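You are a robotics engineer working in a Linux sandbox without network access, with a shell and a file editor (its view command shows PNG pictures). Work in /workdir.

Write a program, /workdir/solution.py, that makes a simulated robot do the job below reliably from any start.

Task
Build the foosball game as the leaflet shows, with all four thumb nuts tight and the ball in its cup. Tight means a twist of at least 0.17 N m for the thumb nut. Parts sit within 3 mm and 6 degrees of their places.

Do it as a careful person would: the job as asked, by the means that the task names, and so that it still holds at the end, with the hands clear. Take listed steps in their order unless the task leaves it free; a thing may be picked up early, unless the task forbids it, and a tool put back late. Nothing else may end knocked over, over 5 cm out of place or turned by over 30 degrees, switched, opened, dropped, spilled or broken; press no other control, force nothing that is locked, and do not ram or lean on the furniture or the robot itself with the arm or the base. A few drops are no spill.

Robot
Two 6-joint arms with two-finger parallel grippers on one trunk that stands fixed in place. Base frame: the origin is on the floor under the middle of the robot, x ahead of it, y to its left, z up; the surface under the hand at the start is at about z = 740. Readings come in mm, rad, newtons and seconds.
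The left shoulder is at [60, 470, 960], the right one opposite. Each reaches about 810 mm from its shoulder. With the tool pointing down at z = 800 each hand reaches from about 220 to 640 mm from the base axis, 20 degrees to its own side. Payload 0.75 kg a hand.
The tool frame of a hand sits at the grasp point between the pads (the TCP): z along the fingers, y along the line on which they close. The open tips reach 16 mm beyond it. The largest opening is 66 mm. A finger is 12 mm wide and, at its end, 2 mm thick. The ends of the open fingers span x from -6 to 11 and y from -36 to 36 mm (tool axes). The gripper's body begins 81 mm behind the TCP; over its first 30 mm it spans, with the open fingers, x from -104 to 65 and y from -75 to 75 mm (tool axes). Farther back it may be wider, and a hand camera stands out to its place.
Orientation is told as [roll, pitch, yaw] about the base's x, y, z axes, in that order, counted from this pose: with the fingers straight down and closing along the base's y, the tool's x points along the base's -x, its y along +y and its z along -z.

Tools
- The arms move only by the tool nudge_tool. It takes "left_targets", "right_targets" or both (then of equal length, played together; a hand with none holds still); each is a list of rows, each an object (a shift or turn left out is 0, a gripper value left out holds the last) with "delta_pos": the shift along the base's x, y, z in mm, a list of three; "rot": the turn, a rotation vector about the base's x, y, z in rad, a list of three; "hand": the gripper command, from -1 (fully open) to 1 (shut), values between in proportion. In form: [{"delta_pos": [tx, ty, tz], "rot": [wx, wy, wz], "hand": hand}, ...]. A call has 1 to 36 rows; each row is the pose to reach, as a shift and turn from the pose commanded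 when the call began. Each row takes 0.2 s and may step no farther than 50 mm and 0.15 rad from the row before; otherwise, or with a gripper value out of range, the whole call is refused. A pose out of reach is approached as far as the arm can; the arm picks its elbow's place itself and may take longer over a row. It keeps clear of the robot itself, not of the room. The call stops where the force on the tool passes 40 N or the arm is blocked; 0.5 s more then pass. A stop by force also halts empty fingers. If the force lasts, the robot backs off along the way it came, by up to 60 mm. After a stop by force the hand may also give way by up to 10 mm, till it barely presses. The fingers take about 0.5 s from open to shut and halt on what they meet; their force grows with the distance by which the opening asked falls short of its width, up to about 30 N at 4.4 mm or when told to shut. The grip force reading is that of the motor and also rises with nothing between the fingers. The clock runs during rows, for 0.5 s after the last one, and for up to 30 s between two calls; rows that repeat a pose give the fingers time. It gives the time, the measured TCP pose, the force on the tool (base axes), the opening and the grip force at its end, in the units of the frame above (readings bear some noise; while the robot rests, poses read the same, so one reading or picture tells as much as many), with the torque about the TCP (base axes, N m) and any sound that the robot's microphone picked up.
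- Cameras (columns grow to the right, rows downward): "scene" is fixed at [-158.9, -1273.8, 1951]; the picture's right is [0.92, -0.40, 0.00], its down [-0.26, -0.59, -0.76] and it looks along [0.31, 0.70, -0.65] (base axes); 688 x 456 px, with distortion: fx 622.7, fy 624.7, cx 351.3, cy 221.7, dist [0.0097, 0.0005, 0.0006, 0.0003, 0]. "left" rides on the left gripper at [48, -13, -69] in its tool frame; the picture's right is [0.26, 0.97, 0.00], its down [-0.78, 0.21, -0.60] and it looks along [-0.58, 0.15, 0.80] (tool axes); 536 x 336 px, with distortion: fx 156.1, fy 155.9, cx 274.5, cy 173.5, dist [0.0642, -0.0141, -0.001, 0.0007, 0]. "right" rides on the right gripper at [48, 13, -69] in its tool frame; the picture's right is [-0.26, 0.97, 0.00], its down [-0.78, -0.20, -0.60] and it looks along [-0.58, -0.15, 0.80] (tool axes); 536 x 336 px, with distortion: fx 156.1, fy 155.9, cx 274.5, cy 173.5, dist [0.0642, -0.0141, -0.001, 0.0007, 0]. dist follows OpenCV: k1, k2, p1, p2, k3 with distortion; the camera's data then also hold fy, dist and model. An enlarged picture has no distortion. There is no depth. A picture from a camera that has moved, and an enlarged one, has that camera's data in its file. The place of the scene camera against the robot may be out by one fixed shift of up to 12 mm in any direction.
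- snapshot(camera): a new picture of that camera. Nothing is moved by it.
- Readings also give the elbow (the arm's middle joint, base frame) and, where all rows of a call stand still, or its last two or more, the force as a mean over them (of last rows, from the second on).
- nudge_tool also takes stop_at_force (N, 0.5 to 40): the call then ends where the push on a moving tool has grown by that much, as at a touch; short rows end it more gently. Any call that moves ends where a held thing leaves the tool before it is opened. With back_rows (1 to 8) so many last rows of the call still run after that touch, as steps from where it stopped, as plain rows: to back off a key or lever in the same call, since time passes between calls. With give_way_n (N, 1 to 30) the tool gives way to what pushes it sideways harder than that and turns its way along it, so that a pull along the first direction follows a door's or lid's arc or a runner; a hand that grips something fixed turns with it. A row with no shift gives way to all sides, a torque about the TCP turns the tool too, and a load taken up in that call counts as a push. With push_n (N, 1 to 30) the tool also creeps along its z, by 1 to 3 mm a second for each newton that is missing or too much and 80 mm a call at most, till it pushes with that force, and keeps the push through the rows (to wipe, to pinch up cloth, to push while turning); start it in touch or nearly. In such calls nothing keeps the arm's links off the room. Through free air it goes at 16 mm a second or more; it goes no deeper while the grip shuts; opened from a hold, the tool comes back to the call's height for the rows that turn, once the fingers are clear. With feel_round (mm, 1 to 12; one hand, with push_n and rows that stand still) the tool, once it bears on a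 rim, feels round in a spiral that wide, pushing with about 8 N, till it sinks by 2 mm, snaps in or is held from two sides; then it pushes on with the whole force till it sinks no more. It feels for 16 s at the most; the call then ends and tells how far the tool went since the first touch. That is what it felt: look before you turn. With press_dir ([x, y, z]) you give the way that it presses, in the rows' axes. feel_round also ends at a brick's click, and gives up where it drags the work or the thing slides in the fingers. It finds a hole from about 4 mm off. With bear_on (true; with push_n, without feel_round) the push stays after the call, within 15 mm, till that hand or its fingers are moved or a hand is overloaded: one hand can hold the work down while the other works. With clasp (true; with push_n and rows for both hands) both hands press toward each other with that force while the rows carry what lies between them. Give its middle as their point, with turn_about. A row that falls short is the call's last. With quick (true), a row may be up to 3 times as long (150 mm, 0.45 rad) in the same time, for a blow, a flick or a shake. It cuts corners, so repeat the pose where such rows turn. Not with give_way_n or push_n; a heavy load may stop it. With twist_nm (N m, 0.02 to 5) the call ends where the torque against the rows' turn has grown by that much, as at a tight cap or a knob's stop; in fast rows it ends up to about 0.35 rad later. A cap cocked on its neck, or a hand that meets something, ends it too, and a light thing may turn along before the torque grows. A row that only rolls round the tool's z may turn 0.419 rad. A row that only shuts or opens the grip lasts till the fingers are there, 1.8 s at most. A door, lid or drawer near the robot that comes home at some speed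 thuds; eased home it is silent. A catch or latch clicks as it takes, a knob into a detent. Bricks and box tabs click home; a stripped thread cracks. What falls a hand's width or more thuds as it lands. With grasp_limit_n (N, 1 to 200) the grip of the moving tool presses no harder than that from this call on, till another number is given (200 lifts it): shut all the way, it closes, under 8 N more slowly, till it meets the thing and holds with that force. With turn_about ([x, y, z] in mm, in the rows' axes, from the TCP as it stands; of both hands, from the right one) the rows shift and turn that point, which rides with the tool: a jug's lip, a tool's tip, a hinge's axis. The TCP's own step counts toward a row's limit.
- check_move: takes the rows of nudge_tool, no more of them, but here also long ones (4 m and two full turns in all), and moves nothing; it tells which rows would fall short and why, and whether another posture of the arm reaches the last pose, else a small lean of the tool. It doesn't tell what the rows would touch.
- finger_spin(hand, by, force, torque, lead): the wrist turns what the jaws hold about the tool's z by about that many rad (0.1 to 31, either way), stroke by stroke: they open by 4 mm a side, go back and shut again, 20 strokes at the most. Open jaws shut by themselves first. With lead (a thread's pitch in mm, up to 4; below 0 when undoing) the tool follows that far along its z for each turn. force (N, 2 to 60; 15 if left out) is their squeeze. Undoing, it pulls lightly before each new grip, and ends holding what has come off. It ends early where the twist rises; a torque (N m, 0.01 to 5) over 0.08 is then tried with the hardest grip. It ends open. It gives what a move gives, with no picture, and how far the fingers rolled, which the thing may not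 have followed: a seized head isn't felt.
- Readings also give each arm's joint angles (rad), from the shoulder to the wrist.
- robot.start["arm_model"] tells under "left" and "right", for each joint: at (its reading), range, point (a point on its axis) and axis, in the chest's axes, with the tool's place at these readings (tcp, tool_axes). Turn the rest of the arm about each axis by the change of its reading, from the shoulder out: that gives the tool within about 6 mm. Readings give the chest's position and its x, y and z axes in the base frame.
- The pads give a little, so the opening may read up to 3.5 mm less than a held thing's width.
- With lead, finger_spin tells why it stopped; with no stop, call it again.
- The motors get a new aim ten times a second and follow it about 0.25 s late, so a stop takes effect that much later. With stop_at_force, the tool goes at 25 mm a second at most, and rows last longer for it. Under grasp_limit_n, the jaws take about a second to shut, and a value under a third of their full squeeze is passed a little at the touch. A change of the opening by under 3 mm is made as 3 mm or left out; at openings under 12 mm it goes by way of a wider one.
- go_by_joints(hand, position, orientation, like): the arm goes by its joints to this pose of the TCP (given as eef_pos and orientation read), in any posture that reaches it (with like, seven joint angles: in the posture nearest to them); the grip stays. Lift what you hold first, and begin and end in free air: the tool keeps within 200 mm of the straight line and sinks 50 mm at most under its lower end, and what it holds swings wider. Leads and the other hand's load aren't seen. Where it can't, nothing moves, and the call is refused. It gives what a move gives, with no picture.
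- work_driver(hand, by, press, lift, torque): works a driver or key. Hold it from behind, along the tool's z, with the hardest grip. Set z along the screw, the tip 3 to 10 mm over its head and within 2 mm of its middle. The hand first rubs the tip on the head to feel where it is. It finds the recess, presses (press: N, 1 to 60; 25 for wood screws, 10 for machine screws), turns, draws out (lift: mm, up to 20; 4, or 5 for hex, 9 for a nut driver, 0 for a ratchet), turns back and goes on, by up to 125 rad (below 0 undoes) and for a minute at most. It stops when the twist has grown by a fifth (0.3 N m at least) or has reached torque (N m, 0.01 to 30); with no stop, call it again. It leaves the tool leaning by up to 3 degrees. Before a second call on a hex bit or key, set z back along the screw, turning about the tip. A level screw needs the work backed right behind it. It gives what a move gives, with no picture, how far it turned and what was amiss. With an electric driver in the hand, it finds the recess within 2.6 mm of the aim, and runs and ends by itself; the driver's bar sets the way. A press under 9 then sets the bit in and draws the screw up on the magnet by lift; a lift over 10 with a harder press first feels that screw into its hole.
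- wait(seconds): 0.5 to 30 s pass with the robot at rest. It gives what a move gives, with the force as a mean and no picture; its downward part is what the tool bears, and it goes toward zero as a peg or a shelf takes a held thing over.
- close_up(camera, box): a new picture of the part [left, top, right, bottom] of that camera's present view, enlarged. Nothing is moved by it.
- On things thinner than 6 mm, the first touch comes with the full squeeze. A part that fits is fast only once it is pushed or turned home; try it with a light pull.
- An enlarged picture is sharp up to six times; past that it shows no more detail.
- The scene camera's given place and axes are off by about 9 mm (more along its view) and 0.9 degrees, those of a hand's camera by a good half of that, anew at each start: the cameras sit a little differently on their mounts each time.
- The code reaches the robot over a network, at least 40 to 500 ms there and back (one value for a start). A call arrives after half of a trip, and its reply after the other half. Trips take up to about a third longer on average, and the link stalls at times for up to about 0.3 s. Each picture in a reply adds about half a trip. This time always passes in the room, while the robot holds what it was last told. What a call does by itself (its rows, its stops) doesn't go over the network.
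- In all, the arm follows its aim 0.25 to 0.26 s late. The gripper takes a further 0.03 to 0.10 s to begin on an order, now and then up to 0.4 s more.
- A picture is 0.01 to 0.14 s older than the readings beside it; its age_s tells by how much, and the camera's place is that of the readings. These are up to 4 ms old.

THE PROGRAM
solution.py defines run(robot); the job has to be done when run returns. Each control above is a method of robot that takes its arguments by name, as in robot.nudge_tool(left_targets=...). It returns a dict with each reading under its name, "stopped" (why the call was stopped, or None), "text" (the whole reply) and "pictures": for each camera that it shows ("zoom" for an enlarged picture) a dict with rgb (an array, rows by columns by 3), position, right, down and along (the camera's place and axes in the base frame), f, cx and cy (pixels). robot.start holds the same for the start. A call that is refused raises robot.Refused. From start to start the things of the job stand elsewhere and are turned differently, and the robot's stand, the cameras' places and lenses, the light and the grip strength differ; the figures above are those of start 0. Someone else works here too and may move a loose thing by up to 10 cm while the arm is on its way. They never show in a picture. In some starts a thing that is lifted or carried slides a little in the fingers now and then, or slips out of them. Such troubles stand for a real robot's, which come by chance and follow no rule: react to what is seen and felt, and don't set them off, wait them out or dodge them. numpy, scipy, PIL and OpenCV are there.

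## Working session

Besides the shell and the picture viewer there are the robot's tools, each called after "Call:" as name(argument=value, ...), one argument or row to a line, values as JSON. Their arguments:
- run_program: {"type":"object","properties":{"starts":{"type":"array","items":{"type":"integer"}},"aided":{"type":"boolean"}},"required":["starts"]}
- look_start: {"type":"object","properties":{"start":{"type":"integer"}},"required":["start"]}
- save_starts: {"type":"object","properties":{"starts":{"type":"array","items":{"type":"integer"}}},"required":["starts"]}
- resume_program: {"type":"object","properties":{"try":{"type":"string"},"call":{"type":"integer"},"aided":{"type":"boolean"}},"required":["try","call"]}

Start 0 reads:
time_s: 0.0
left_eef_pos: [287.7, -11.2, 979.7]
left_orientation: [0.016, 0.007, -0.005]
left_ft_force: [-1.5, -0.8, 1.0]
left_moment: [0.04, 0.01, 0.0]
left_opening: 66.0
left_grip_force: 0.0
left_joint angles: [1.129, 0.689, 0.0, 0.794, 0.0, 1.674, 1.122]
left_elbow: [160.9, 256.0, 1152.9]
right_eef_pos: [322.7, -370.4, 1031.8]
right_orientation: [-0.002, 0.009, 0.0]
right_ft_force: [-0.1, 0.1, -0.1]
right_moment: [-0.02, 0.03, -0.03]
right_opening: 66.0
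right_grip_force: 0.1
right_joint angles: [0.361, -0.246, 0.0, 1.93, 0.002, 1.468, 0.36]
right_elbow: [46.1, -475.0, 1265.2]
chest position: [-0.0, 0.0, 960.2]
chest axes: [[1.0, 0.0, 0.0], [0.0, 1.0, 0.0], [0.0, 0.0, 1.0]]
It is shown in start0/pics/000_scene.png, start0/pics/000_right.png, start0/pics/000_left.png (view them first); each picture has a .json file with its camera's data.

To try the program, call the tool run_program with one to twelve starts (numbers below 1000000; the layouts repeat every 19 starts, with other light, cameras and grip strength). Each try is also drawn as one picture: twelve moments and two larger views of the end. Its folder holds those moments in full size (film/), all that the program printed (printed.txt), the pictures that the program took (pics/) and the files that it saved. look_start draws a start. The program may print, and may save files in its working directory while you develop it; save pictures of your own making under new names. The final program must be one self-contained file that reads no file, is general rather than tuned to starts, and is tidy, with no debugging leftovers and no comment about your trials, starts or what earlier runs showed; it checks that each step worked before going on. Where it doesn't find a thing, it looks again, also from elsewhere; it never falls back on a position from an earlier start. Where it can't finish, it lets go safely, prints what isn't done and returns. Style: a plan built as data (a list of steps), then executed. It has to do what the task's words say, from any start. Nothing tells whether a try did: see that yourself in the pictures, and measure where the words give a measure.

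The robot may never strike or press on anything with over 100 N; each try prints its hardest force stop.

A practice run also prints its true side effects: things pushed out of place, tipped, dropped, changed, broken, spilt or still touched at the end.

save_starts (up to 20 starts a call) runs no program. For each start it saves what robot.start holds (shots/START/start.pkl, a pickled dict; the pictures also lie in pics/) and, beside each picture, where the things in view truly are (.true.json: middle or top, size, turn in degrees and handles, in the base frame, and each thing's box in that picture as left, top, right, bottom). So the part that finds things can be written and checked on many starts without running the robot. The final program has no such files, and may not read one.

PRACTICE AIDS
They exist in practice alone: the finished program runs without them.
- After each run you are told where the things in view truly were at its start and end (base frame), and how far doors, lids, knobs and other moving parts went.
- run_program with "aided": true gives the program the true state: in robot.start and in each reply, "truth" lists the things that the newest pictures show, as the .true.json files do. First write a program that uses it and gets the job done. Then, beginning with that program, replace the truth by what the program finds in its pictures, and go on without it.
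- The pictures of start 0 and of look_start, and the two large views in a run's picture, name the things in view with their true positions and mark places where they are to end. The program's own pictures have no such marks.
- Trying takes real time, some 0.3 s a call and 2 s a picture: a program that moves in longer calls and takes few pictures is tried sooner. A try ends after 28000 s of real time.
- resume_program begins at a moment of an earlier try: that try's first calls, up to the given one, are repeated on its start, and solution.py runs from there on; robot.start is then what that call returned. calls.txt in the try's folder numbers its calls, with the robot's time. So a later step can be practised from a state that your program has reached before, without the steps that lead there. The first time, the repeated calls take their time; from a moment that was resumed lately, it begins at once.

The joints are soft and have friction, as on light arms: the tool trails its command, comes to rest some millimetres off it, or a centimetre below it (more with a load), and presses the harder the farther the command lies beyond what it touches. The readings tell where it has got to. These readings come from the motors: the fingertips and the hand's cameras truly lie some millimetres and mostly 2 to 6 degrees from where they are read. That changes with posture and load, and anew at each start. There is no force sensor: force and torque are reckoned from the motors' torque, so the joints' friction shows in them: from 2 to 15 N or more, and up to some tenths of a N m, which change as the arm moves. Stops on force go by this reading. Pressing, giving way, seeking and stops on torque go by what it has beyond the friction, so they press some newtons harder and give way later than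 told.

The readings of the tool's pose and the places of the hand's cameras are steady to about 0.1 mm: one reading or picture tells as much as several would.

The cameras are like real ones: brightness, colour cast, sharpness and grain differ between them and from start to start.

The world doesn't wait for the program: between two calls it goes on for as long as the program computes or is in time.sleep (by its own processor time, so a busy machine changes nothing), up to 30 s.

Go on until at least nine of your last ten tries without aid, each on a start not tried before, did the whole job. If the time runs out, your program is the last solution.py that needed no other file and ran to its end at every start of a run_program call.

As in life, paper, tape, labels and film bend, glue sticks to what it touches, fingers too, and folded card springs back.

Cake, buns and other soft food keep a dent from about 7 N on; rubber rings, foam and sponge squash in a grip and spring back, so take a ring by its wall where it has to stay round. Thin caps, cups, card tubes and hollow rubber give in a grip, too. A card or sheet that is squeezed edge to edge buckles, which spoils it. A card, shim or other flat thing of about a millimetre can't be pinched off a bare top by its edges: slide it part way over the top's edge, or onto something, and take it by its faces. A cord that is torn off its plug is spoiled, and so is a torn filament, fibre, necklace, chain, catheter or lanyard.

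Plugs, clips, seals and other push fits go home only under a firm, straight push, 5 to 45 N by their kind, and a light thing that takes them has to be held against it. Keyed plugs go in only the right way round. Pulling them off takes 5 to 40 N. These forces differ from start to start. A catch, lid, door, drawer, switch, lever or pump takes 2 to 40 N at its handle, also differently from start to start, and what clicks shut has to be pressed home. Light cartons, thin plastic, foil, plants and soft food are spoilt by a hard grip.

```bash
cd /workdir; ls -laR . | head -50; cat start0/pics/*.json; nproc; free -g; python3 -V
```

```text
.:
total 16
drwxr-xr-x  4 agent agent 4096 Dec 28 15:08 .
drwxr-xr-x 22 root  root  4096 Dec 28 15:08 ..
drwxr-xr-x  2 agent agent 4096 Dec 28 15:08 pics
drwxr-xr-x  3 agent agent 4096 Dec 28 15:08 start0

./pics:
total 8
drwxr-xr-x 2 agent agent 4096 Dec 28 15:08 .
drwxr-xr-x 4 agent agent 4096 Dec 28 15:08 ..

./start0:
total 12
drwxr-xr-x 3 agent agent 4096 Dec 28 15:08 .
drwxr-xr-x 4 agent agent 4096 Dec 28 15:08 ..
drwxr-xr-x 2 agent agent 4096 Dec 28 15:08 pics

./start0/pics:
total 1012
drwxr-xr-x 2 agent agent   4096 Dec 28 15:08 .
drwxr-xr-x 3 agent agent   4096 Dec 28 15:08 ..
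-rw-r--r-- 1 agent agent    273 Jan  1  1970 000_left.json
-rw-r--r-- 1 agent agent 258352 Jan  1  1970 000_left.png
-rw-r--r-- 1 agent agent    276 Jan  1  1970 000_right.json
-rw-r--r-- 1 agent agent 277135 Jan  1  1970 000_right.png
-rw-r--r-- 1 agent agent    273 Jan  1  1970 000_scene.json
-rw-r--r-- 1 agent agent 472640 Jan  1  1970 000_scene.png
{"position": [240.0, -24.2, 1048.4], "right": [-0.2504, 0.968, 0.0161], "down": [0.7795, 0.1917, 0.5964], "along": [0.5742, 0.1619, -0.8025], "f": 156.1, "cx": 274.5, "cy": 173.5, "fy": 155.9, "dist": [0.0642, -0.0141, -0.001, 0.0007, 0], "model": "radial", "age_s": 0.036}{"position": [275.4, -357.0, 1100.9], "right": [0.2558, 0.9667, -0.0037], "down": [0.7801, -0.2042, 0.5914], "along": [0.571, -0.1541, -0.8064], "f": 156.1, "cx": 274.5, "cy": 173.5, "fy": 155.9, "dist": [0.0642, -0.0141, -0.001, 0.0007, 0], "model": "radial", "age_s": 0.031}{"position": [-158.9, -1273.8, 1951.0], "right": [0.9167, -0.3995, 0.0], "down": [-0.2577, -0.5913, -0.7642], "along": [0.3053, 0.7006, -0.645], "f": 622.7, "cx": 351.3, "cy": 221.7, "fy": 624.7, "dist": [0.0097, 0.0005, 0.0006, 0.0003, 0], "model": "radial", "age_s": 0.1}2
               total        used        free      shared  buff/cache   available
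Mem:               3           0           3           0           0           3
Swap:              0           0           0
Python 3.13.15
```

View /workdir/start0/pics/000_scene.png

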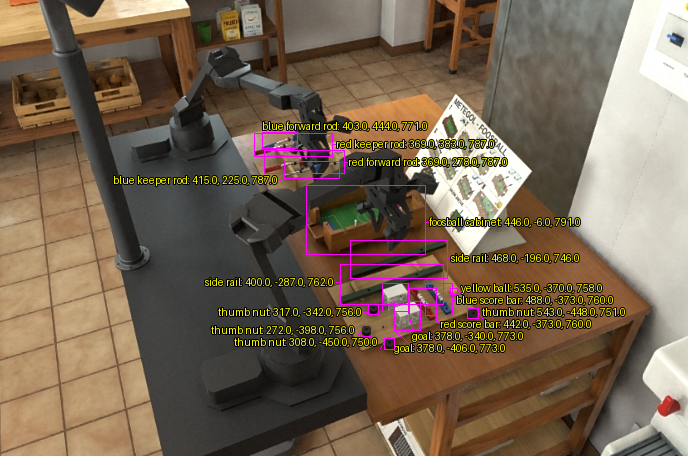

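View /workdir/start0/pics/000_right.png

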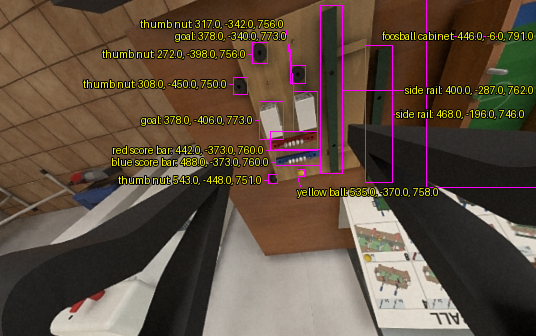

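View /workdir/start0/pics/000_left.png

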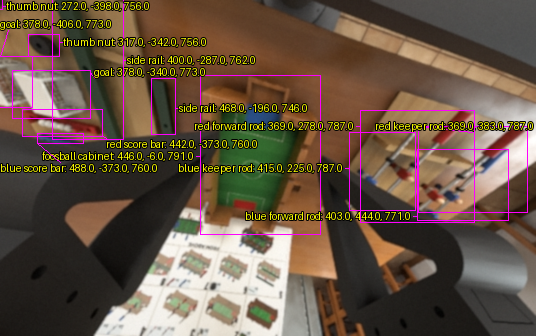

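Call:
save_starts(
  starts=[0,1,2,3,4,5,6,7,8],
)

```text
shots/0: start.pkl, pics/000_scene.true.json, pics/000_right.true.json, pics/000_left.true.json
shots/1: start.pkl, pics/000_scene.true.json, pics/000_right.true.json, pics/000_left.true.json
shots/2: start.pkl, pics/000_scene.true.json, pics/000_right.true.json, pics/000_left.true.json
shots/3: start.pkl, pics/000_scene.true.json, pics/000_right.true.json, pics/000_left.true.json
shots/4: start.pkl, pics/000_scene.true.json, pics/000_right.true.json, pics/000_left.true.json
shots/5: start.pkl, pics/000_scene.true.json, pics/000_right.true.json, pics/000_left.true.json
shots/6: start.pkl, pics/000_scene.true.json, pics/000_right.true.json, pics/000_left.true.json
shots/7: start.pkl, pics/000_scene.true.json, pics/000_right.true.json, pics/000_left.true.json
shots/8: start.pkl, pics/000_scene.true.json, pics/000_right.true.json, pics/000_left.true.json
```

```bash
cd /workdir; ls -R shots | head -40; cat shots/0/pics/*scene*.true.json
```

```text
shots:
0
1
2
3
4
5
6
7
8

shots/0:
pics
start.pkl

shots/0/pics:
000_left.json
000_left.png
000_left.true.json
000_right.json
000_right.png
000_right.true.json
000_scene.json
000_scene.png
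000_scene.true.json

shots/1:
pics
start.pkl

shots/1/pics:
000_left.json
000_left.png
000_left.true.json
000_right.json
000_right.png
000_right.true.json
000_scene.json
000_scene.png
000_scene.true.json
{"time_s": 0.0, "things": [{"name": "foosball cabinet", "centre": [446.0, -6.0, 791.0], "size": [348.0, 197.0, 103.0], "yaw": -179.0, "tilt": 0, "foot_top_z": [740.0, 843.0], "box": [306, 185, 425, 254]}, {"name": "red keeper rod", "centre": [369.0, 383.0, 787.0], "size": [17.0, 270.0, 62.0], "yaw": -90.0, "tilt": 9, "foot_top_z": [755.0, 819.0], "box": [254, 133, 332, 156]}, {"name": "blue forward rod", "centre": [403.0, 444.0, 771.0], "size": [17.0, 270.0, 62.0], "yaw": -79.0, "tilt": 0, "foot_top_z": [740.0, 802.0], "box": [262, 132, 297, 148]}, {"name": "red forward rod", "centre": [369.0, 278.0, 787.0], "size": [17.0, 270.0, 62.0], "yaw": -90.0, "tilt": 0, "foot_top_z": [756.0, 818.0], "box": [264, 150, 344, 173]}, {"name": "blue keeper rod", "centre": [415.0, 225.0, 787.0], "size": [17.0, 270.0, 62.0], "yaw": 90.0, "tilt": 9, "foot_top_z": [755.0, 819.0], "box": [284, 161, 339, 178]}, {"name": "side rail", "centre": [468.0, -196.0, 746.0], "size": [294.0, 18.0, 12.0], "yaw": 1.0, "tilt": 0, "foot_top_z": [740.0, 752.0], "box": [350, 240, 447, 278]}, {"name": "goal", "centre": [378.0, -340.0, 773.0], "size": [32.0, 54.0, 50.0], "yaw": -90.0, "tilt": 0, "foot_top_z": [748.0, 798.0], "box": [382, 283, 408, 311]}, {"name": "red score bar", "centre": [442.0, -373.0, 760.0], "size": [16.0, 108.0, 25.0], "yaw": 0.0, "tilt": 0, "foot_top_z": [748.0, 773.0], "box": [409, 288, 436, 321]}, {"name": "side rail", "centre": [400.0, -287.0, 762.0], "size": [294.0, 18.0, 12.0], "yaw": 0.0, "tilt": 0, "foot_top_z": [756.0, 768.0], "box": [340, 264, 443, 304]}, {"name": "goal", "centre":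 [378.0, -406.0, 773.0], "size": [32.0, 54.0, 50.0], "yaw": -90.0, "tilt": 0, "foot_top_z": [748.0, 798.0], "box": [394, 301, 420, 330]}, {"name": "blue score bar", "centre": [488.0, -373.0, 760.0], "size": [16.0, 108.0, 25.0], "yaw": 0.0, "tilt": 0, "foot_top_z": [748.0, 773.0], "box": [425, 283, 452, 315]}, {"name": "yellow ball", "centre": [535.0, -370.0, 758.0], "size": [18.0, 18.0, 18.0], "yaw": -90.0, "tilt": 0, "foot_top_z": [749.0, 767.0], "box": [450, 288, 457, 294]}, {"name": "thumb nut", "centre": [308.0, -450.0, 750.0], "size": [24.0, 24.0, 16.0], "yaw": -9.0, "tilt": 14, "foot_top_z": [739.0, 761.0], "box": [384, 338, 394, 349]}, {"name": "thumb nut", "centre": [272.0, -398.0, 756.0], "size": [24.0, 24.0, 16.0], "yaw": -90.0, "tilt": 0, "foot_top_z": [748.0, 764.0], "box": [361, 325, 371, 336]}, {"name": "thumb nut", "centre": [317.0, -342.0, 756.0], "size": [24.0, 24.0, 16.0], "yaw": -90.0, "tilt": 0, "foot_top_z": [748.0, 764.0], "box": [368, 304, 378, 314]}, {"name": "thumb nut", "centre": [543.0, -448.0, 751.0], "size": [24.0, 24.0, 16.0], "yaw": 123.0, "tilt": 48, "foot_top_z": [734.0, 768.0], "box": [467, 308, 478, 318]}]}
```

```bash
cd /workdir; python3 -c "
import json,pickle
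for s in range(9):
    d=json.load(open(f'shots/{s}/pics/000_scene.true.json'))
    print('---',s)
    for t in d['things']:
        print({k:v for k,v in t.items() if k not in('box',)})
d=pickle.load(open('shots/0/start.pkl','rb'))
for k,v in d.items():
    if k!='pictures': print(k,repr(v))
print({k:{a:b for a,b in v.items() if a!='rgb'} for k,v in d['pictures'].items()})
"; pip list 2>/dev/null
```

```text
--- 0
{'name': 'foosball cabinet', 'centre': [446.0, -6.0, 791.0], 'size': [348.0, 197.0, 103.0], 'yaw': -179.0, 'tilt': 0, 'foot_top_z': [740.0, 843.0]}
{'name': 'red keeper rod', 'centre': [369.0, 383.0, 787.0], 'size': [17.0, 270.0, 62.0], 'yaw': -90.0, 'tilt': 9, 'foot_top_z': [755.0, 819.0]}
{'name': 'blue forward rod', 'centre': [403.0, 444.0, 771.0], 'size': [17.0, 270.0, 62.0], 'yaw': -79.0, 'tilt': 0, 'foot_top_z': [740.0, 802.0]}
{'name': 'red forward rod', 'centre': [369.0, 278.0, 787.0], 'size': [17.0, 270.0, 62.0], 'yaw': -90.0, 'tilt': 0, 'foot_top_z': [756.0, 818.0]}
{'name': 'blue keeper rod', 'centre': [415.0, 225.0, 787.0], 'size': [17.0, 270.0, 62.0], 'yaw': 90.0, 'tilt': 9, 'foot_top_z': [755.0, 819.0]}
{'name': 'side rail', 'centre': [468.0, -196.0, 746.0], 'size': [294.0, 18.0, 12.0], 'yaw': 1.0, 'tilt': 0, 'foot_top_z': [740.0, 752.0]}
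{'name': 'goal', 'centre': [378.0, -340.0, 773.0], 'size': [32.0, 54.0, 50.0], 'yaw': -90.0, 'tilt': 0, 'foot_top_z': [748.0, 798.0]}
{'name': 'red score bar', 'centre': [442.0, -373.0, 760.0], 'size': [16.0, 108.0, 25.0], 'yaw': 0.0, 'tilt': 0, 'foot_top_z': [748.0, 773.0]}
{'name': 'side rail', 'centre': [400.0, -287.0, 762.0], 'size': [294.0, 18.0, 12.0], 'yaw': 0.0, 'tilt': 0, 'foot_top_z': [756.0, 768.0]}
{'name': 'goal', 'centre': [378.0, -406.0, 773.0], 'size': [32.0, 54.0, 50.0], 'yaw': -90.0, 'tilt': 0, 'foot_top_z': [748.0, 798.0]}
{'name': 'blue score bar', 'centre': [488.0, -373.0, 760.0], 'size': [16.0, 108.0, 25.0], 'yaw': 0.0, 'tilt': 0, 'foot_top_z': [748.0, 773.0]}
{'name': 'yellow ball', 'centre': [535.0, -370.0, 758.0], 'size': [18.0, 18.0, 18.0], 'yaw': -90.0, 'tilt': 0, 'foot_top_z': [749.0, 767.0]}
{'name': 'thumb nut', 'centre': [308.0, -450.0, 750.0], 'size': [24.0, 24.0, 16.0], 'yaw': -9.0, 'tilt': 14, 'foot_top_z': [739.0, 761.0]}
{'name': 'thumb nut', 'centre': [272.0, -398.0, 756.0], 'size': [24.0, 24.0, 16.0], 'yaw': -90.0, 'tilt': 0, 'foot_top_z': [748.0, 764.0]}
{'name': 'thumb nut', 'centre': [317.0, -342.0, 756.0], 'size': [24.0, 24.0, 16.0], 'yaw': -90.0, 'tilt': 0, 'foot_top_z': [748.0, 764.0]}
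{'name': 'thumb nut', 'centre': [543.0, -448.0, 751.0], 'size': [24.0, 24.0, 16.0], 'yaw': 123.0, 'tilt': 48, 'foot_top_z': [734.0, 768.0]}
--- 1
{'name': 'foosball cabinet', 'centre': [466.0, 2.0, 791.0], 'size': [348.0, 197.0, 103.0], 'yaw': -16.0, 'tilt': 0, 'foot_top_z': [740.0, 843.0]}
{'name': 'red keeper rod', 'centre': [447.0, 439.0, 787.0], 'size': [17.0, 270.0, 62.0], 'yaw': -92.0, 'tilt': 9, 'foot_top_z': [755.0, 819.0]}
{'name': 'blue forward rod', 'centre': [492.0, 384.0, 787.0], 'size': [17.0, 270.0, 62.0], 'yaw': 88.0, 'tilt': 0, 'foot_top_z': [756.0, 818.0]}
{'name': 'red forward rod', 'centre': [444.0, 334.0, 787.0], 'size': [17.0, 270.0, 62.0], 'yaw': -92.0, 'tilt': 0, 'foot_top_z': [756.0, 818.0]}
{'name': 'blue keeper rod', 'centre': [489.0, 279.0, 787.0], 'size': [17.0, 270.0, 62.0], 'yaw': 88.0, 'tilt': 9, 'foot_top_z': [755.0, 819.0]}
{'name': 'side rail', 'centre': [490.0, -183.0, 762.0], 'size': [294.0, 18.0, 12.0], 'yaw': -4.0, 'tilt': 0, 'foot_top_z': [756.0, 768.0]}
{'name': 'goal', 'centre': [428.0, -290.0, 773.0], 'size': [32.0, 54.0, 50.0], 'yaw': -90.0, 'tilt': 0, 'foot_top_z': [748.0, 798.0]}
{'name': 'red score bar', 'centre': [492.0, -323.0, 760.0], 'size': [16.0, 108.0, 25.0], 'yaw': 0.0, 'tilt': 0, 'foot_top_z': [748.0, 773.0]}
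{'name': 'side rail', 'centre': [450.0, -237.0, 762.0], 'size': [294.0, 18.0, 12.0], 'yaw': 0.0, 'tilt': 0, 'foot_top_z': [756.0, 768.0]}
{'name': 'goal', 'centre': [428.0, -356.0, 773.0], 'size': [32.0, 54.0, 50.0], 'yaw': -90.0, 'tilt': 0, 'foot_top_z': [748.0, 798.0]}
{'name': 'blue score bar', 'centre': [538.0, -323.0, 760.0], 'size': [16.0, 108.0, 25.0], 'yaw': 0.0, 'tilt': 0, 'foot_top_z': [748.0, 773.0]}
{'name': 'yellow ball', 'centre': [568.0, -306.0, 757.0], 'size': [18.0, 18.0, 18.0], 'yaw': 86.0, 'tilt': 0, 'foot_top_z': [748.0, 766.0]}
{'name': 'thumb nut', 'centre': [322.0, -371.0, 756.0], 'size': [24.0, 24.0, 16.0], 'yaw': 109.0, 'tilt': 0, 'foot_top_z': [748.0, 764.0]}
{'name': 'thumb nut', 'centre': [592.0, -385.0, 756.0], 'size': [24.0, 24.0, 16.0], 'yaw': 148.0, 'tilt': 0, 'foot_top_z': [748.0, 764.0]}
{'name': 'thumb nut', 'centre': [263.0, -248.0, 751.0], 'size': [24.0, 24.0, 16.0], 'yaw': 100.0, 'tilt': 90, 'foot_top_z': [735.0, 767.0]}
{'name': 'thumb nut', 'centre': [416.0, -404.0, 748.0], 'size': [24.0, 24.0, 16.0], 'yaw': 68.0, 'tilt': 0, 'foot_top_z': [740.0, 756.0]}
--- 2
{'name': 'foosball cabinet', 'centre': [456.0, 30.0, 791.0], 'size': [348.0, 197.0, 103.0], 'yaw': 175.0, 'tilt': 0, 'foot_top_z': [740.0, 843.0]}
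{'name': 'red keeper rod', 'centre': [356.0, 433.0, 787.0], 'size': [17.0, 270.0, 62.0], 'yaw': -79.0, 'tilt': 9, 'foot_top_z': [755.0, 819.0]}
{'name': 'blue forward rod', 'centre': [411.0, 390.0, 787.0], 'size': [17.0, 270.0, 62.0], 'yaw': 101.0, 'tilt': 0, 'foot_top_z': [756.0, 818.0]}
{'name': 'red forward rod', 'centre': [376.0, 330.0, 787.0], 'size': [17.0, 270.0, 62.0], 'yaw': -79.0, 'tilt': 0, 'foot_top_z': [756.0, 818.0]}
{'name': 'blue keeper rod', 'centre': [431.0, 287.0, 787.0], 'size': [17.0, 270.0, 62.0], 'yaw': 101.0, 'tilt': 9, 'foot_top_z': [755.0, 819.0]}
{'name': 'side rail', 'centre': [408.0, -173.0, 762.0], 'size': [294.0, 18.0, 12.0], 'yaw': -6.0, 'tilt': 0, 'foot_top_z': [756.0, 768.0]}
{'name': 'goal', 'centre': [376.0, -267.0, 773.0], 'size': [32.0, 54.0, 50.0], 'yaw': -96.0, 'tilt': 0, 'foot_top_z': [748.0, 798.0]}
{'name': 'red score bar', 'centre': [435.0, -307.0, 760.0], 'size': [16.0, 108.0, 25.0], 'yaw': -6.0, 'tilt': 0, 'foot_top_z': [748.0, 773.0]}
{'name': 'side rail', 'centre': [403.0, -217.0, 762.0], 'size': [294.0, 18.0, 12.0], 'yaw': -6.0, 'tilt': 0, 'foot_top_z': [756.0, 768.0]}
{'name': 'goal', 'centre': [368.0, -333.0, 773.0], 'size': [32.0, 54.0, 50.0], 'yaw': -96.0, 'tilt': 0, 'foot_top_z': [748.0, 798.0]}
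{'name': 'blue score bar', 'centre': [481.0, -312.0, 760.0], 'size': [16.0, 108.0, 25.0], 'yaw': -6.0, 'tilt': 0, 'foot_top_z': [748.0, 773.0]}
{'name': 'yellow ball', 'centre': [528.0, -315.0, 758.0], 'size': [18.0, 18.0, 18.0], 'yaw': -97.0, 'tilt': 0, 'foot_top_z': [749.0, 767.0]}
{'name': 'thumb nut', 'centre': [270.0, -257.0, 756.0], 'size': [24.0, 24.0, 16.0], 'yaw': -96.0, 'tilt': 0, 'foot_top_z': [748.0, 764.0]}
{'name': 'thumb nut', 'centre': [260.0, -327.0, 756.0], 'size': [24.0, 24.0, 16.0], 'yaw': 5.0, 'tilt': 0, 'foot_top_z': [748.0, 764.0]}
{'name': 'thumb nut', 'centre': [277.0, -390.0, 748.0], 'size': [24.0, 24.0, 16.0], 'yaw': 0.0, 'tilt': 0, 'foot_top_z': [740.0, 756.0]}
{'name': 'thumb nut', 'centre': [308.0, -318.0, 756.0], 'size': [24.0, 24.0, 16.0], 'yaw': -96.0, 'tilt': 0, 'foot_top_z': [748.0, 764.0]}
--- 3
{'name': 'foosball cabinet', 'centre': [470.0, -64.0, 791.0], 'size': [348.0, 197.0, 103.0], 'yaw': 7.0, 'tilt': 0, 'foot_top_z': [740.0, 843.0]}
{'name': 'red keeper rod', 'centre': [404.0, 370.0, 787.0], 'size': [17.0, 270.0, 62.0], 'yaw': -72.0, 'tilt': 9, 'foot_top_z': [755.0, 819.0]}
{'name': 'blue forward rod', 'centre': [464.0, 334.0, 787.0], 'size': [17.0, 270.0, 62.0], 'yaw': 108.0, 'tilt': 0, 'foot_top_z': [756.0, 818.0]}
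{'name': 'red forward rod', 'centre': [436.0, 270.0, 787.0], 'size': [17.0, 270.0, 62.0], 'yaw': -72.0, 'tilt': 0, 'foot_top_z': [756.0, 818.0]}
{'name': 'blue keeper rod', 'centre': [496.0, 234.0, 787.0], 'size': [17.0, 270.0, 62.0], 'yaw': 108.0, 'tilt': 9, 'foot_top_z': [755.0, 819.0]}
{'name': 'side rail', 'centre': [450.0, -243.0, 762.0], 'size': [294.0, 18.0, 12.0], 'yaw': 0.0, 'tilt': 0, 'foot_top_z': [756.0, 768.0]}
{'name': 'goal', 'centre': [302.0, -342.0, 773.0], 'size': [32.0, 54.0, 50.0], 'yaw': -11.0, 'tilt': 0, 'foot_top_z': [748.0, 798.0]}
{'name': 'red score bar', 'centre': [492.0, -373.0, 760.0], 'size': [16.0, 108.0, 25.0], 'yaw': 0.0, 'tilt': 0, 'foot_top_z': [748.0, 773.0]}
{'name': 'side rail', 'centre': [450.0, -287.0, 762.0], 'size': [294.0, 18.0, 12.0], 'yaw': 0.0, 'tilt': 0, 'foot_top_z': [756.0, 768.0]}
{'name': 'goal', 'centre': [423.0, -465.0, 768.0], 'size': [32.0, 54.0, 50.0], 'yaw': 71.0, 'tilt': 19, 'foot_top_z': [740.0, 797.0]}
{'name': 'blue score bar', 'centre': [547.0, -424.0, 760.0], 'size': [16.0, 108.0, 25.0], 'yaw': 174.0, 'tilt': 0, 'foot_top_z': [748.0, 773.0]}
{'name': 'yellow ball', 'centre': [585.0, -370.0, 758.0], 'size': [18.0, 18.0, 18.0], 'yaw': -90.0, 'tilt': 0, 'foot_top_z': [749.0, 767.0]}
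{'name': 'thumb nut', 'centre': [316.0, -454.0, 748.0], 'size': [24.0, 24.0, 16.0], 'yaw': 141.0, 'tilt': 0, 'foot_top_z': [740.0, 756.0]}
{'name': 'thumb nut', 'centre': [452.0, -345.0, 756.0], 'size': [24.0, 24.0, 16.0], 'yaw': 71.0, 'tilt': 0, 'foot_top_z': [748.0, 764.0]}
{'name': 'thumb nut', 'centre': [384.0, -370.0, 756.0], 'size': [24.0, 24.0, 16.0], 'yaw': 3.0, 'tilt': 0, 'foot_top_z': [748.0, 764.0]}
{'name': 'thumb nut', 'centre': [411.0, -331.0, 756.0], 'size': [24.0, 24.0, 16.0], 'yaw': 180.0, 'tilt': 0, 'foot_top_z': [748.0, 764.0]}
--- 4
{'name': 'foosball cabinet', 'centre': [482.0, -52.0, 791.0], 'size': [348.0, 197.0, 103.0], 'yaw': 170.0, 'tilt': 0, 'foot_top_z': [740.0, 843.0]}
{'name': 'red keeper rod', 'centre': [418.0, 365.0, 787.0], 'size': [17.0, 270.0, 62.0], 'yaw': -89.0, 'tilt': 9, 'foot_top_z': [755.0, 819.0]}
{'name': 'blue forward rod', 'centre': [396.0, 435.0, 771.0], 'size': [17.0, 270.0, 62.0], 'yaw': -94.0, 'tilt': 0, 'foot_top_z': [740.0, 802.0]}
{'name': 'red forward rod', 'centre': [419.0, 260.0, 787.0], 'size': [17.0, 270.0, 62.0], 'yaw': -89.0, 'tilt': 0, 'foot_top_z': [756.0, 818.0]}
{'name': 'blue keeper rod', 'centre': [466.0, 207.0, 787.0], 'size': [17.0, 270.0, 62.0], 'yaw': 91.0, 'tilt': 9, 'foot_top_z': [755.0, 819.0]}
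{'name': 'side rail', 'centre': [450.0, -243.0, 762.0], 'size': [294.0, 18.0, 12.0], 'yaw': 0.0, 'tilt': 0, 'foot_top_z': [756.0, 768.0]}
{'name': 'goal', 'centre': [428.0, -340.0, 773.0], 'size': [32.0, 54.0, 50.0], 'yaw': -90.0, 'tilt': 0, 'foot_top_z': [748.0, 798.0]}
{'name': 'red score bar', 'centre': [570.0, -451.0, 759.0], 'size': [16.0, 108.0, 25.0], 'yaw': 1.0, 'tilt': 7, 'foot_top_z': [740.0, 778.0]}
{'name': 'side rail', 'centre': [450.0, -287.0, 762.0], 'size': [294.0, 18.0, 12.0], 'yaw': 0.0, 'tilt': 0, 'foot_top_z': [756.0, 768.0]}
{'name': 'goal', 'centre': [428.0, -406.0, 773.0], 'size': [32.0, 54.0, 50.0], 'yaw': -90.0, 'tilt': 0, 'foot_top_z': [748.0, 798.0]}
{'name': 'blue score bar', 'centre': [538.0, -373.0, 760.0], 'size': [16.0, 108.0, 25.0], 'yaw': 0.0, 'tilt': 0, 'foot_top_z': [748.0, 773.0]}
{'name': 'yellow ball', 'centre': [495.0, -363.0, 757.0], 'size': [18.0, 18.0, 18.0], 'yaw': -124.0, 'tilt': 0, 'foot_top_z': [748.0, 766.0]}
{'name': 'thumb nut', 'centre': [322.0, -342.0, 756.0], 'size': [24.0, 24.0, 16.0], 'yaw': -90.0, 'tilt': 0, 'foot_top_z': [748.0, 764.0]}
{'name': 'thumb nut', 'centre': [322.0, -398.0, 756.0], 'size': [24.0, 24.0, 16.0], 'yaw': -90.0, 'tilt': 0, 'foot_top_z': [748.0, 764.0]}
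{'name': 'thumb nut', 'centre': [367.0, -342.0, 756.0], 'size': [24.0, 24.0, 16.0], 'yaw': -90.0, 'tilt': 0, 'foot_top_z': [748.0, 764.0]}
{'name': 'thumb nut', 'centre': [307.0, -453.0, 748.0], 'size': [24.0, 24.0, 16.0], 'yaw': -43.0, 'tilt': 0, 'foot_top_z': [740.0, 756.0]}
--- 5
{'name': 'foosball cabinet', 'centre': [546.0, 20.0, 791.0], 'size': [348.0, 197.0, 103.0], 'yaw': -178.0, 'tilt': 0, 'foot_top_z': [740.0, 843.0]}
{'name': 'red keeper rod', 'centre': [514.0, 475.0, 787.0], 'size': [17.0, 270.0, 62.0], 'yaw': -99.0, 'tilt': 9, 'foot_top_z': [755.0, 819.0]}
{'name': 'blue forward rod', 'centre': [552.0, 415.0, 787.0], 'size': [17.0, 270.0, 62.0], 'yaw': 81.0, 'tilt': 0, 'foot_top_z': [756.0, 818.0]}
{'name': 'red forward rod', 'centre': [499.0, 371.0, 787.0], 'size': [17.0, 270.0, 62.0], 'yaw': -99.0, 'tilt': 0, 'foot_top_z': [756.0, 818.0]}
{'name': 'blue keeper rod', 'centre': [536.0, 311.0, 787.0], 'size': [17.0, 270.0, 62.0], 'yaw': 81.0, 'tilt': 9, 'foot_top_z': [755.0, 819.0]}
{'name': 'side rail', 'centre': [500.0, -133.0, 762.0], 'size': [294.0, 18.0, 12.0], 'yaw': -1.0, 'tilt': 0, 'foot_top_z': [756.0, 768.0]}
{'name': 'goal', 'centre': [475.0, -229.0, 773.0], 'size': [32.0, 54.0, 50.0], 'yaw': -91.0, 'tilt': 0, 'foot_top_z': [748.0, 798.0]}
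{'name': 'red score bar', 'centre': [538.0, -264.0, 760.0], 'size': [16.0, 108.0, 25.0], 'yaw': -1.0, 'tilt': 0, 'foot_top_z': [748.0, 773.0]}
{'name': 'side rail', 'centre': [499.0, -177.0, 762.0], 'size': [294.0, 18.0, 12.0], 'yaw': -1.0, 'tilt': 0, 'foot_top_z': [756.0, 768.0]}
{'name': 'goal', 'centre': [473.0, -295.0, 773.0], 'size': [32.0, 54.0, 50.0], 'yaw': -91.0, 'tilt': 0, 'foot_top_z': [748.0, 798.0]}
{'name': 'blue score bar', 'centre': [584.0, -265.0, 760.0], 'size': [16.0, 108.0, 25.0], 'yaw': -1.0, 'tilt': 0, 'foot_top_z': [748.0, 773.0]}
{'name': 'yellow ball', 'centre': [631.0, -264.0, 758.0], 'size': [18.0, 18.0, 18.0], 'yaw': -91.0, 'tilt': 0, 'foot_top_z': [749.0, 767.0]}
{'name': 'thumb nut', 'centre': [369.0, -229.0, 756.0], 'size': [24.0, 24.0, 16.0], 'yaw': -91.0, 'tilt': 0, 'foot_top_z': [748.0, 764.0]}
{'name': 'thumb nut', 'centre': [357.0, -351.0, 748.0], 'size': [24.0, 24.0, 16.0], 'yaw': 48.0, 'tilt': 0, 'foot_top_z': [740.0, 756.0]}
{'name': 'thumb nut', 'centre': [414.0, -345.0, 751.0], 'size': [24.0, 24.0, 16.0], 'yaw': -7.0, 'tilt': 90, 'foot_top_z': [735.0, 767.0]}
{'name': 'thumb nut', 'centre': [416.0, -252.0, 756.0], 'size': [24.0, 24.0, 16.0], 'yaw': -54.0, 'tilt': 0, 'foot_top_z': [748.0, 764.0]}
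--- 6
{'name': 'foosball cabinet', 'centre': [439.0, 52.0, 791.0], 'size': [348.0, 197.0, 103.0], 'yaw': 8.0, 'tilt': 0, 'foot_top_z': [740.0, 843.0]}
{'name': 'red keeper rod', 'centre': [366.0, 433.0, 787.0], 'size': [17.0, 270.0, 62.0], 'yaw': -96.0, 'tilt': 9, 'foot_top_z': [755.0, 819.0]}
{'name': 'blue forward rod', 'centre': [407.0, 375.0, 787.0], 'size': [17.0, 270.0, 62.0], 'yaw': 84.0, 'tilt': 0, 'foot_top_z': [756.0, 818.0]}
{'name': 'red forward rod', 'centre': [356.0, 328.0, 787.0], 'size': [17.0, 270.0, 62.0], 'yaw': -96.0, 'tilt': 0, 'foot_top_z': [756.0, 818.0]}
{'name': 'blue keeper rod', 'centre': [397.0, 271.0, 787.0], 'size': [17.0, 270.0, 62.0], 'yaw': 84.0, 'tilt': 9, 'foot_top_z': [755.0, 819.0]}
{'name': 'side rail', 'centre': [424.0, -192.0, 762.0], 'size': [294.0, 18.0, 12.0], 'yaw': 179.0, 'tilt': 0, 'foot_top_z': [756.0, 768.0]}
{'name': 'goal', 'centre': [378.0, -290.0, 773.0], 'size': [32.0, 54.0, 50.0], 'yaw': -90.0, 'tilt': 0, 'foot_top_z': [748.0, 798.0]}
{'name': 'red score bar', 'centre': [442.0, -323.0, 760.0], 'size': [16.0, 108.0, 25.0], 'yaw': 0.0, 'tilt': 0, 'foot_top_z': [748.0, 773.0]}
{'name': 'side rail', 'centre': [400.0, -237.0, 762.0], 'size': [294.0, 18.0, 12.0], 'yaw': 0.0, 'tilt': 0, 'foot_top_z': [756.0, 768.0]}
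{'name': 'goal', 'centre': [391.0, -410.0, 770.0], 'size': [32.0, 54.0, 50.0], 'yaw': 165.0, 'tilt': 12, 'foot_top_z': [740.0, 800.0]}
{'name': 'blue score bar', 'centre': [526.0, -351.0, 760.0], 'size': [16.0, 108.0, 25.0], 'yaw': 78.0, 'tilt': 0, 'foot_top_z': [748.0, 773.0]}
{'name': 'yellow ball', 'centre': [531.0, -404.0, 749.0], 'size': [18.0, 18.0, 18.0], 'yaw': -42.0, 'tilt': 0, 'foot_top_z': [740.0, 758.0]}
{'name': 'thumb nut', 'centre': [296.0, -284.0, 756.0], 'size': [24.0, 24.0, 16.0], 'yaw': 31.0, 'tilt': 0, 'foot_top_z': [748.0, 764.0]}
{'name': 'thumb nut', 'centre': [272.0, -348.0, 756.0], 'size': [24.0, 24.0, 16.0], 'yaw': -90.0, 'tilt': 0, 'foot_top_z': [748.0, 764.0]}
{'name': 'thumb nut', 'centre': [360.0, -336.0, 756.0], 'size': [24.0, 24.0, 16.0], 'yaw': -50.0, 'tilt': 0, 'foot_top_z': [748.0, 764.0]}
{'name': 'thumb nut', 'centre': [331.0, -388.0, 756.0], 'size': [24.0, 24.0, 16.0], 'yaw': 48.0, 'tilt': 0, 'foot_top_z': [748.0, 764.0]}
--- 7
{'name': 'foosball cabinet', 'centre': [420.0, -17.0, 791.0], 'size': [348.0, 197.0, 103.0], 'yaw': -90.0, 'tilt': 0, 'foot_top_z': [740.0, 843.0]}
{'name': 'red keeper rod', 'centre': [370.0, 399.0, 787.0], 'size': [17.0, 270.0, 62.0], 'yaw': -93.0, 'tilt': 9, 'foot_top_z': [755.0, 819.0]}
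{'name': 'blue forward rod', 'centre': [413.0, 343.0, 787.0], 'size': [17.0, 270.0, 62.0], 'yaw': 87.0, 'tilt': 0, 'foot_top_z': [756.0, 818.0]}
{'name': 'red forward rod', 'centre': [364.0, 294.0, 787.0], 'size': [17.0, 270.0, 62.0], 'yaw': -93.0, 'tilt': 0, 'foot_top_z': [756.0, 818.0]}
{'name': 'blue keeper rod', 'centre': [407.0, 238.0, 787.0], 'size': [17.0, 270.0, 62.0], 'yaw': 87.0, 'tilt': 9, 'foot_top_z': [755.0, 819.0]}
{'name': 'side rail', 'centre': [400.0, -243.0, 762.0], 'size': [294.0, 18.0, 12.0], 'yaw': 0.0, 'tilt': 0, 'foot_top_z': [756.0, 768.0]}
{'name': 'goal', 'centre': [378.0, -340.0, 773.0], 'size': [32.0, 54.0, 50.0], 'yaw': -90.0, 'tilt': 0, 'foot_top_z': [748.0, 798.0]}
{'name': 'red score bar', 'centre': [442.0, -373.0, 760.0], 'size': [16.0, 108.0, 25.0], 'yaw': 0.0, 'tilt': 0, 'foot_top_z': [748.0, 773.0]}
{'name': 'side rail', 'centre': [422.0, -275.0, 762.0], 'size': [294.0, 18.0, 12.0], 'yaw': 0.0, 'tilt': 0, 'foot_top_z': [756.0, 768.0]}
{'name': 'goal', 'centre': [378.0, -406.0, 773.0], 'size': [32.0, 54.0, 50.0], 'yaw': -90.0, 'tilt': 0, 'foot_top_z': [748.0, 798.0]}
{'name': 'blue score bar', 'centre': [488.0, -373.0, 760.0], 'size': [16.0, 108.0, 25.0], 'yaw': 0.0, 'tilt': 0, 'foot_top_z': [748.0, 773.0]}
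{'name': 'yellow ball', 'centre': [535.0, -370.0, 758.0], 'size': [18.0, 18.0, 18.0], 'yaw': -90.0, 'tilt': 0, 'foot_top_z': [749.0, 767.0]}
{'name': 'thumb nut', 'centre': [272.0, -342.0, 756.0], 'size': [24.0, 24.0, 16.0], 'yaw': -90.0, 'tilt': 0, 'foot_top_z': [748.0, 764.0]}
{'name': 'thumb nut', 'centre': [273.0, -454.0, 748.0], 'size': [24.0, 24.0, 16.0], 'yaw': 12.0, 'tilt': 0, 'foot_top_z': [740.0, 756.0]}
{'name': 'thumb nut', 'centre': [533.0, -438.0, 756.0], 'size': [24.0, 24.0, 16.0], 'yaw': 117.0, 'tilt': 0, 'foot_top_z': [748.0, 764.0]}
{'name': 'thumb nut', 'centre': [312.0, -362.0, 756.0], 'size': [24.0, 24.0, 16.0], 'yaw': 71.0, 'tilt': 0, 'foot_top_z': [748.0, 764.0]}
--- 8
{'name': 'foosball cabinet', 'centre': [446.0, -68.0, 791.0], 'size': [348.0, 197.0, 103.0], 'yaw': -95.0, 'tilt': 0, 'foot_top_z': [740.0, 843.0]}
{'name': 'red keeper rod', 'centre': [375.0, 348.0, 787.0], 'size': [17.0, 270.0, 62.0], 'yaw': -92.0, 'tilt': 9, 'foot_top_z': [755.0, 819.0]}
{'name': 'blue forward rod', 'centre': [420.0, 293.0, 787.0], 'size': [17.0, 270.0, 62.0], 'yaw': 88.0, 'tilt': 0, 'foot_top_z': [756.0, 818.0]}
{'name': 'red forward rod', 'centre': [372.0, 243.0, 787.0], 'size': [17.0, 270.0, 62.0], 'yaw': -92.0, 'tilt': 0, 'foot_top_z': [756.0, 818.0]}
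{'name': 'blue keeper rod', 'centre': [417.0, 188.0, 787.0], 'size': [17.0, 270.0, 62.0], 'yaw': 88.0, 'tilt': 9, 'foot_top_z': [755.0, 819.0]}
{'name': 'side rail', 'centre': [400.0, -293.0, 762.0], 'size': [294.0, 18.0, 12.0], 'yaw': 0.0, 'tilt': 0, 'foot_top_z': [756.0, 768.0]}
{'name': 'goal', 'centre': [378.0, -390.0, 773.0], 'size': [32.0, 54.0, 50.0], 'yaw': -90.0, 'tilt': 0, 'foot_top_z': [748.0, 798.0]}
{'name': 'red score bar', 'centre': [442.0, -423.0, 760.0], 'size': [16.0, 108.0, 25.0], 'yaw': 0.0, 'tilt': 0, 'foot_top_z': [748.0, 773.0]}
{'name': 'side rail', 'centre': [400.0, -337.0, 762.0], 'size': [294.0, 18.0, 12.0], 'yaw': 0.0, 'tilt': 0, 'foot_top_z': [756.0, 768.0]}
{'name': 'goal', 'centre': [391.0, -482.0, 773.0], 'size': [32.0, 54.0, 50.0], 'yaw': 134.0, 'tilt': 0, 'foot_top_z': [748.0, 798.0]}
{'name': 'blue score bar', 'centre': [489.0, -478.0, 760.0], 'size': [16.0, 108.0, 25.0], 'yaw': -173.0, 'tilt': 0, 'foot_top_z': [748.0, 773.0]}
{'name': 'yellow ball', 'centre': [535.0, -420.0, 758.0], 'size': [18.0, 18.0, 18.0], 'yaw': -90.0, 'tilt': 0, 'foot_top_z': [749.0, 767.0]}
{'name': 'thumb nut', 'centre': [260.0, -408.0, 756.0], 'size': [24.0, 24.0, 16.0], 'yaw': -68.0, 'tilt': 0, 'foot_top_z': [748.0, 764.0]}
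{'name': 'thumb nut', 'centre': [264.0, -503.0, 748.0], 'size': [24.0, 24.0, 16.0], 'yaw': -154.0, 'tilt': 0, 'foot_top_z': [740.0, 756.0]}
{'name': 'thumb nut', 'centre': [313.0, -500.0, 750.0], 'size': [24.0, 24.0, 16.0], 'yaw': -74.0, 'tilt': 14, 'foot_top_z': [738.0, 761.0]}
{'name': 'thumb nut', 'centre': [317.0, -418.0, 756.0], 'size': [24.0, 24.0, 16.0], 'yaw': -33.0, 'tilt': 0, 'foot_top_z': [748.0, 764.0]}
stopped None
text 'time_s: 0.0\nleft_eef_pos: [287.7, -11.2, 979.7]\nleft_orientation: [0.016, 0.007, -0.005]\nleft_ft_force: [-1.5, -0.8, 1.0]\nleft_moment: [0.04, 0.01, 0.0]\nleft_opening: 66.0\nleft_grip_force: 0.0\nleft_joint angles: [1.129, 0.689, 0.0, 0.794, 0.0, 1.674, 1.122]\nleft_elbow: [160.9, 256.0, 1152.9]\nright_eef_pos: [322.7, -370.4, 1031.8]\nright_orientation: [-0.002, 0.009, 0.0]\nright_ft_force: [-0.1, 0.1, -0.1]\nright_moment: [-0.02, 0.03, -0.03]\nright_opening: 66.0\nright_grip_force: 0.1\nright_joint angles: [0.361, -0.246, 0.0, 1.93, 0.002, 1.468, 0.36]\nright_elbow: [46.1, -475.0, 1265.2]\nchest position: [-0.0, 0.0, 960.2]\nchest axes: [[1.0, 0.0, 0.0], [0.0, 1.0, 0.0], [0.0, 0.0, 1.0]]'
time_s 0.0
left_eef_pos [287.7, -11.2, 979.7]
left_orientation [0.016, 0.007, -0.005]
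left_ft_force [-1.5, -0.8, 1.0]
left_moment [0.04, 0.01, 0.0]
left_opening 66.0
left_grip_force 0.0
left_joint angles [1.129, 0.689, 0.0, 0.794, 0.0, 1.674, 1.122]
left_elbow [160.9, 256.0, 1152.9]
right_eef_pos [322.7, -370.4, 1031.8]
right_orientation [-0.002, 0.009, 0.0]
right_ft_force [-0.1, 0.1, -0.1]
right_moment [-0.02, 0.03, -0.03]
right_opening 66.0
right_grip_force 0.1
right_joint angles [0.361, -0.246, 0.0, 1.93, 0.002, 1.468, 0.36]
right_elbow [46.1, -475.0, 1265.2]
chest position [-0.0, 0.0, 960.2]
chest axes [[1.0, 0.0, 0.0], [0.0, 1.0, 0.0], [0.0, 0.0, 1.0]]
arm_model {'left': {'at': [1.12905, 0.68993, 0.0, 0.79412, 0.00017, 1.67429, 1.12294], 'range': [[-3.05433, 3.05433], [-1.81514, 1.22173], [0.0, 0.0], [0.03491, 3.10669], [-3.05433, 3.05433], [-1.8326, 2.19911], [-3.05433, 3.05433]], 'point': [[60.0, 470.0, -48.0], [60.0, 470.0, 0.0], [60.0, 470.0, 0.0], [161.3, 255.9, 193.5], [246.4, 75.7, 210.8], [289.0, -14.3, 219.5], [288.3, -12.7, 114.7]], 'axis': [[0.0, 0.0, -1.0], [0.904, 0.4275, 0.0], [0.0, 0.0, 0.0], [0.904, 0.4275, 0.0], [-0.4259, 0.9006, -0.0866], [0.904, 0.4275, -0.0001], [0.0073, -0.0151, 0.9999]], 'slides': [False, False, False, False, False, False, False], 'tcp': [287.7, -11.3, 19.7], 'tool_axes': [[-1.0, 0.0053, 0.0066], [0.0054, 0.9999, 0.0151], [-0.0065, 0.0151, -0.9999]]}, 'right': {'at': [0.36216, -0.24539, 0.0, 1.92964, 0.0014, 1.46747, 0.36041], 'range': [[-3.05433, 3.05433], [-1.81514, 1.22173], [0.0, 0.0], [0.03491, 3.10669], [-3.05433, 3.05433], [-1.8326, 2.19911], [-3.05433, 3.05433]], 'point': [[60.0, -470.0, -48.1], [60.0, -470.0, 0.0], [60.0, -470.0, 0.0], [45.8, -475.4, 305.5], [231.7, -405.0, 282.8], [324.6, -369.8, 271.5], [323.5, -370.0, 166.8]], 'axis': [[0.0, 0.0, 1.0], [-0.3543, 0.9351, 0.0], [0.0, 0.0, 0.0], [-0.3543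, 0.9351, 0.0], [0.9291, 0.352, -0.1132], [-0.3541, 0.9352, 0.0014], [-0.01, -0.0023, -0.9999]], 'slides': [False, False, False, False, False, False, False], 'tcp': [322.7, -370.2, 71.8], 'tool_axes': [[-1.0, -0.0008, 0.0092], [-0.0008, 1.0, -0.0023], [-0.0092, -0.0023, -1.0]]}}
{'scene': {'position': array([ -158.9, -1273.8,  1951. ]), 'right': array([ 0.9167, -0.3995,  0.    ]), 'down': array([-0.2577, -0.5913, -0.7642]), 'along': array([ 0.3053,  0.7006, -0.645 ]), 'f': 622.7, 'cx': 351.3, 'cy': 221.7, 'fy': 624.7, 'dist': array([0.0097, 0.0005, 0.0006, 0.0003, 0.    ]), 'model': 'radial', 'age_s': 0.1}, 'right': {'position': array([ 275.4, -357. , 1100.9]), 'right': array([ 0.2558,  0.9667, -0.0037]), 'down': array([ 0.7801, -0.2042,  0.5914]), 'along': array([ 0.571 , -0.1541, -0.8064]), 'f': 156.1, 'cx': 274.5, 'cy': 173.5, 'fy': 155.9, 'dist': array([ 0.0642, -0.0141, -0.001 ,  0.0007,  0.    ]), 'model': 'radial', 'age_s': 0.031}, 'left': {'position': array([ 240. ,  -24.2, 1048.4]), 'right': array([-0.2504,  0.968 ,  0.0161]), 'down': array([0.7795, 0.1917, 0.5964]), 'along': array([ 0.5742,  0.1619, -0.8025]), 'f': 156.1, 'cx': 274.5, 'cy': 173.5, 'fy': 155.9, 'dist': array([ 0.0642, -0.0141, -0.001 ,  0.0007,  0.    ]), 'model': 'radial', 'age_s': 0.036}}
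```

```bash
cd /workdir; python3 -c "
from PIL import Image
W,H=688,456
im=Image.new('RGB',(W*3,H*3))
for s in range(9):
    im.paste(Image.open(f'shots/{s}/pics/000_scene.png'),((s%3)*W,(s//3)*H))
im.save('/tmp/m.png')
"
```

```text
(no output)
```

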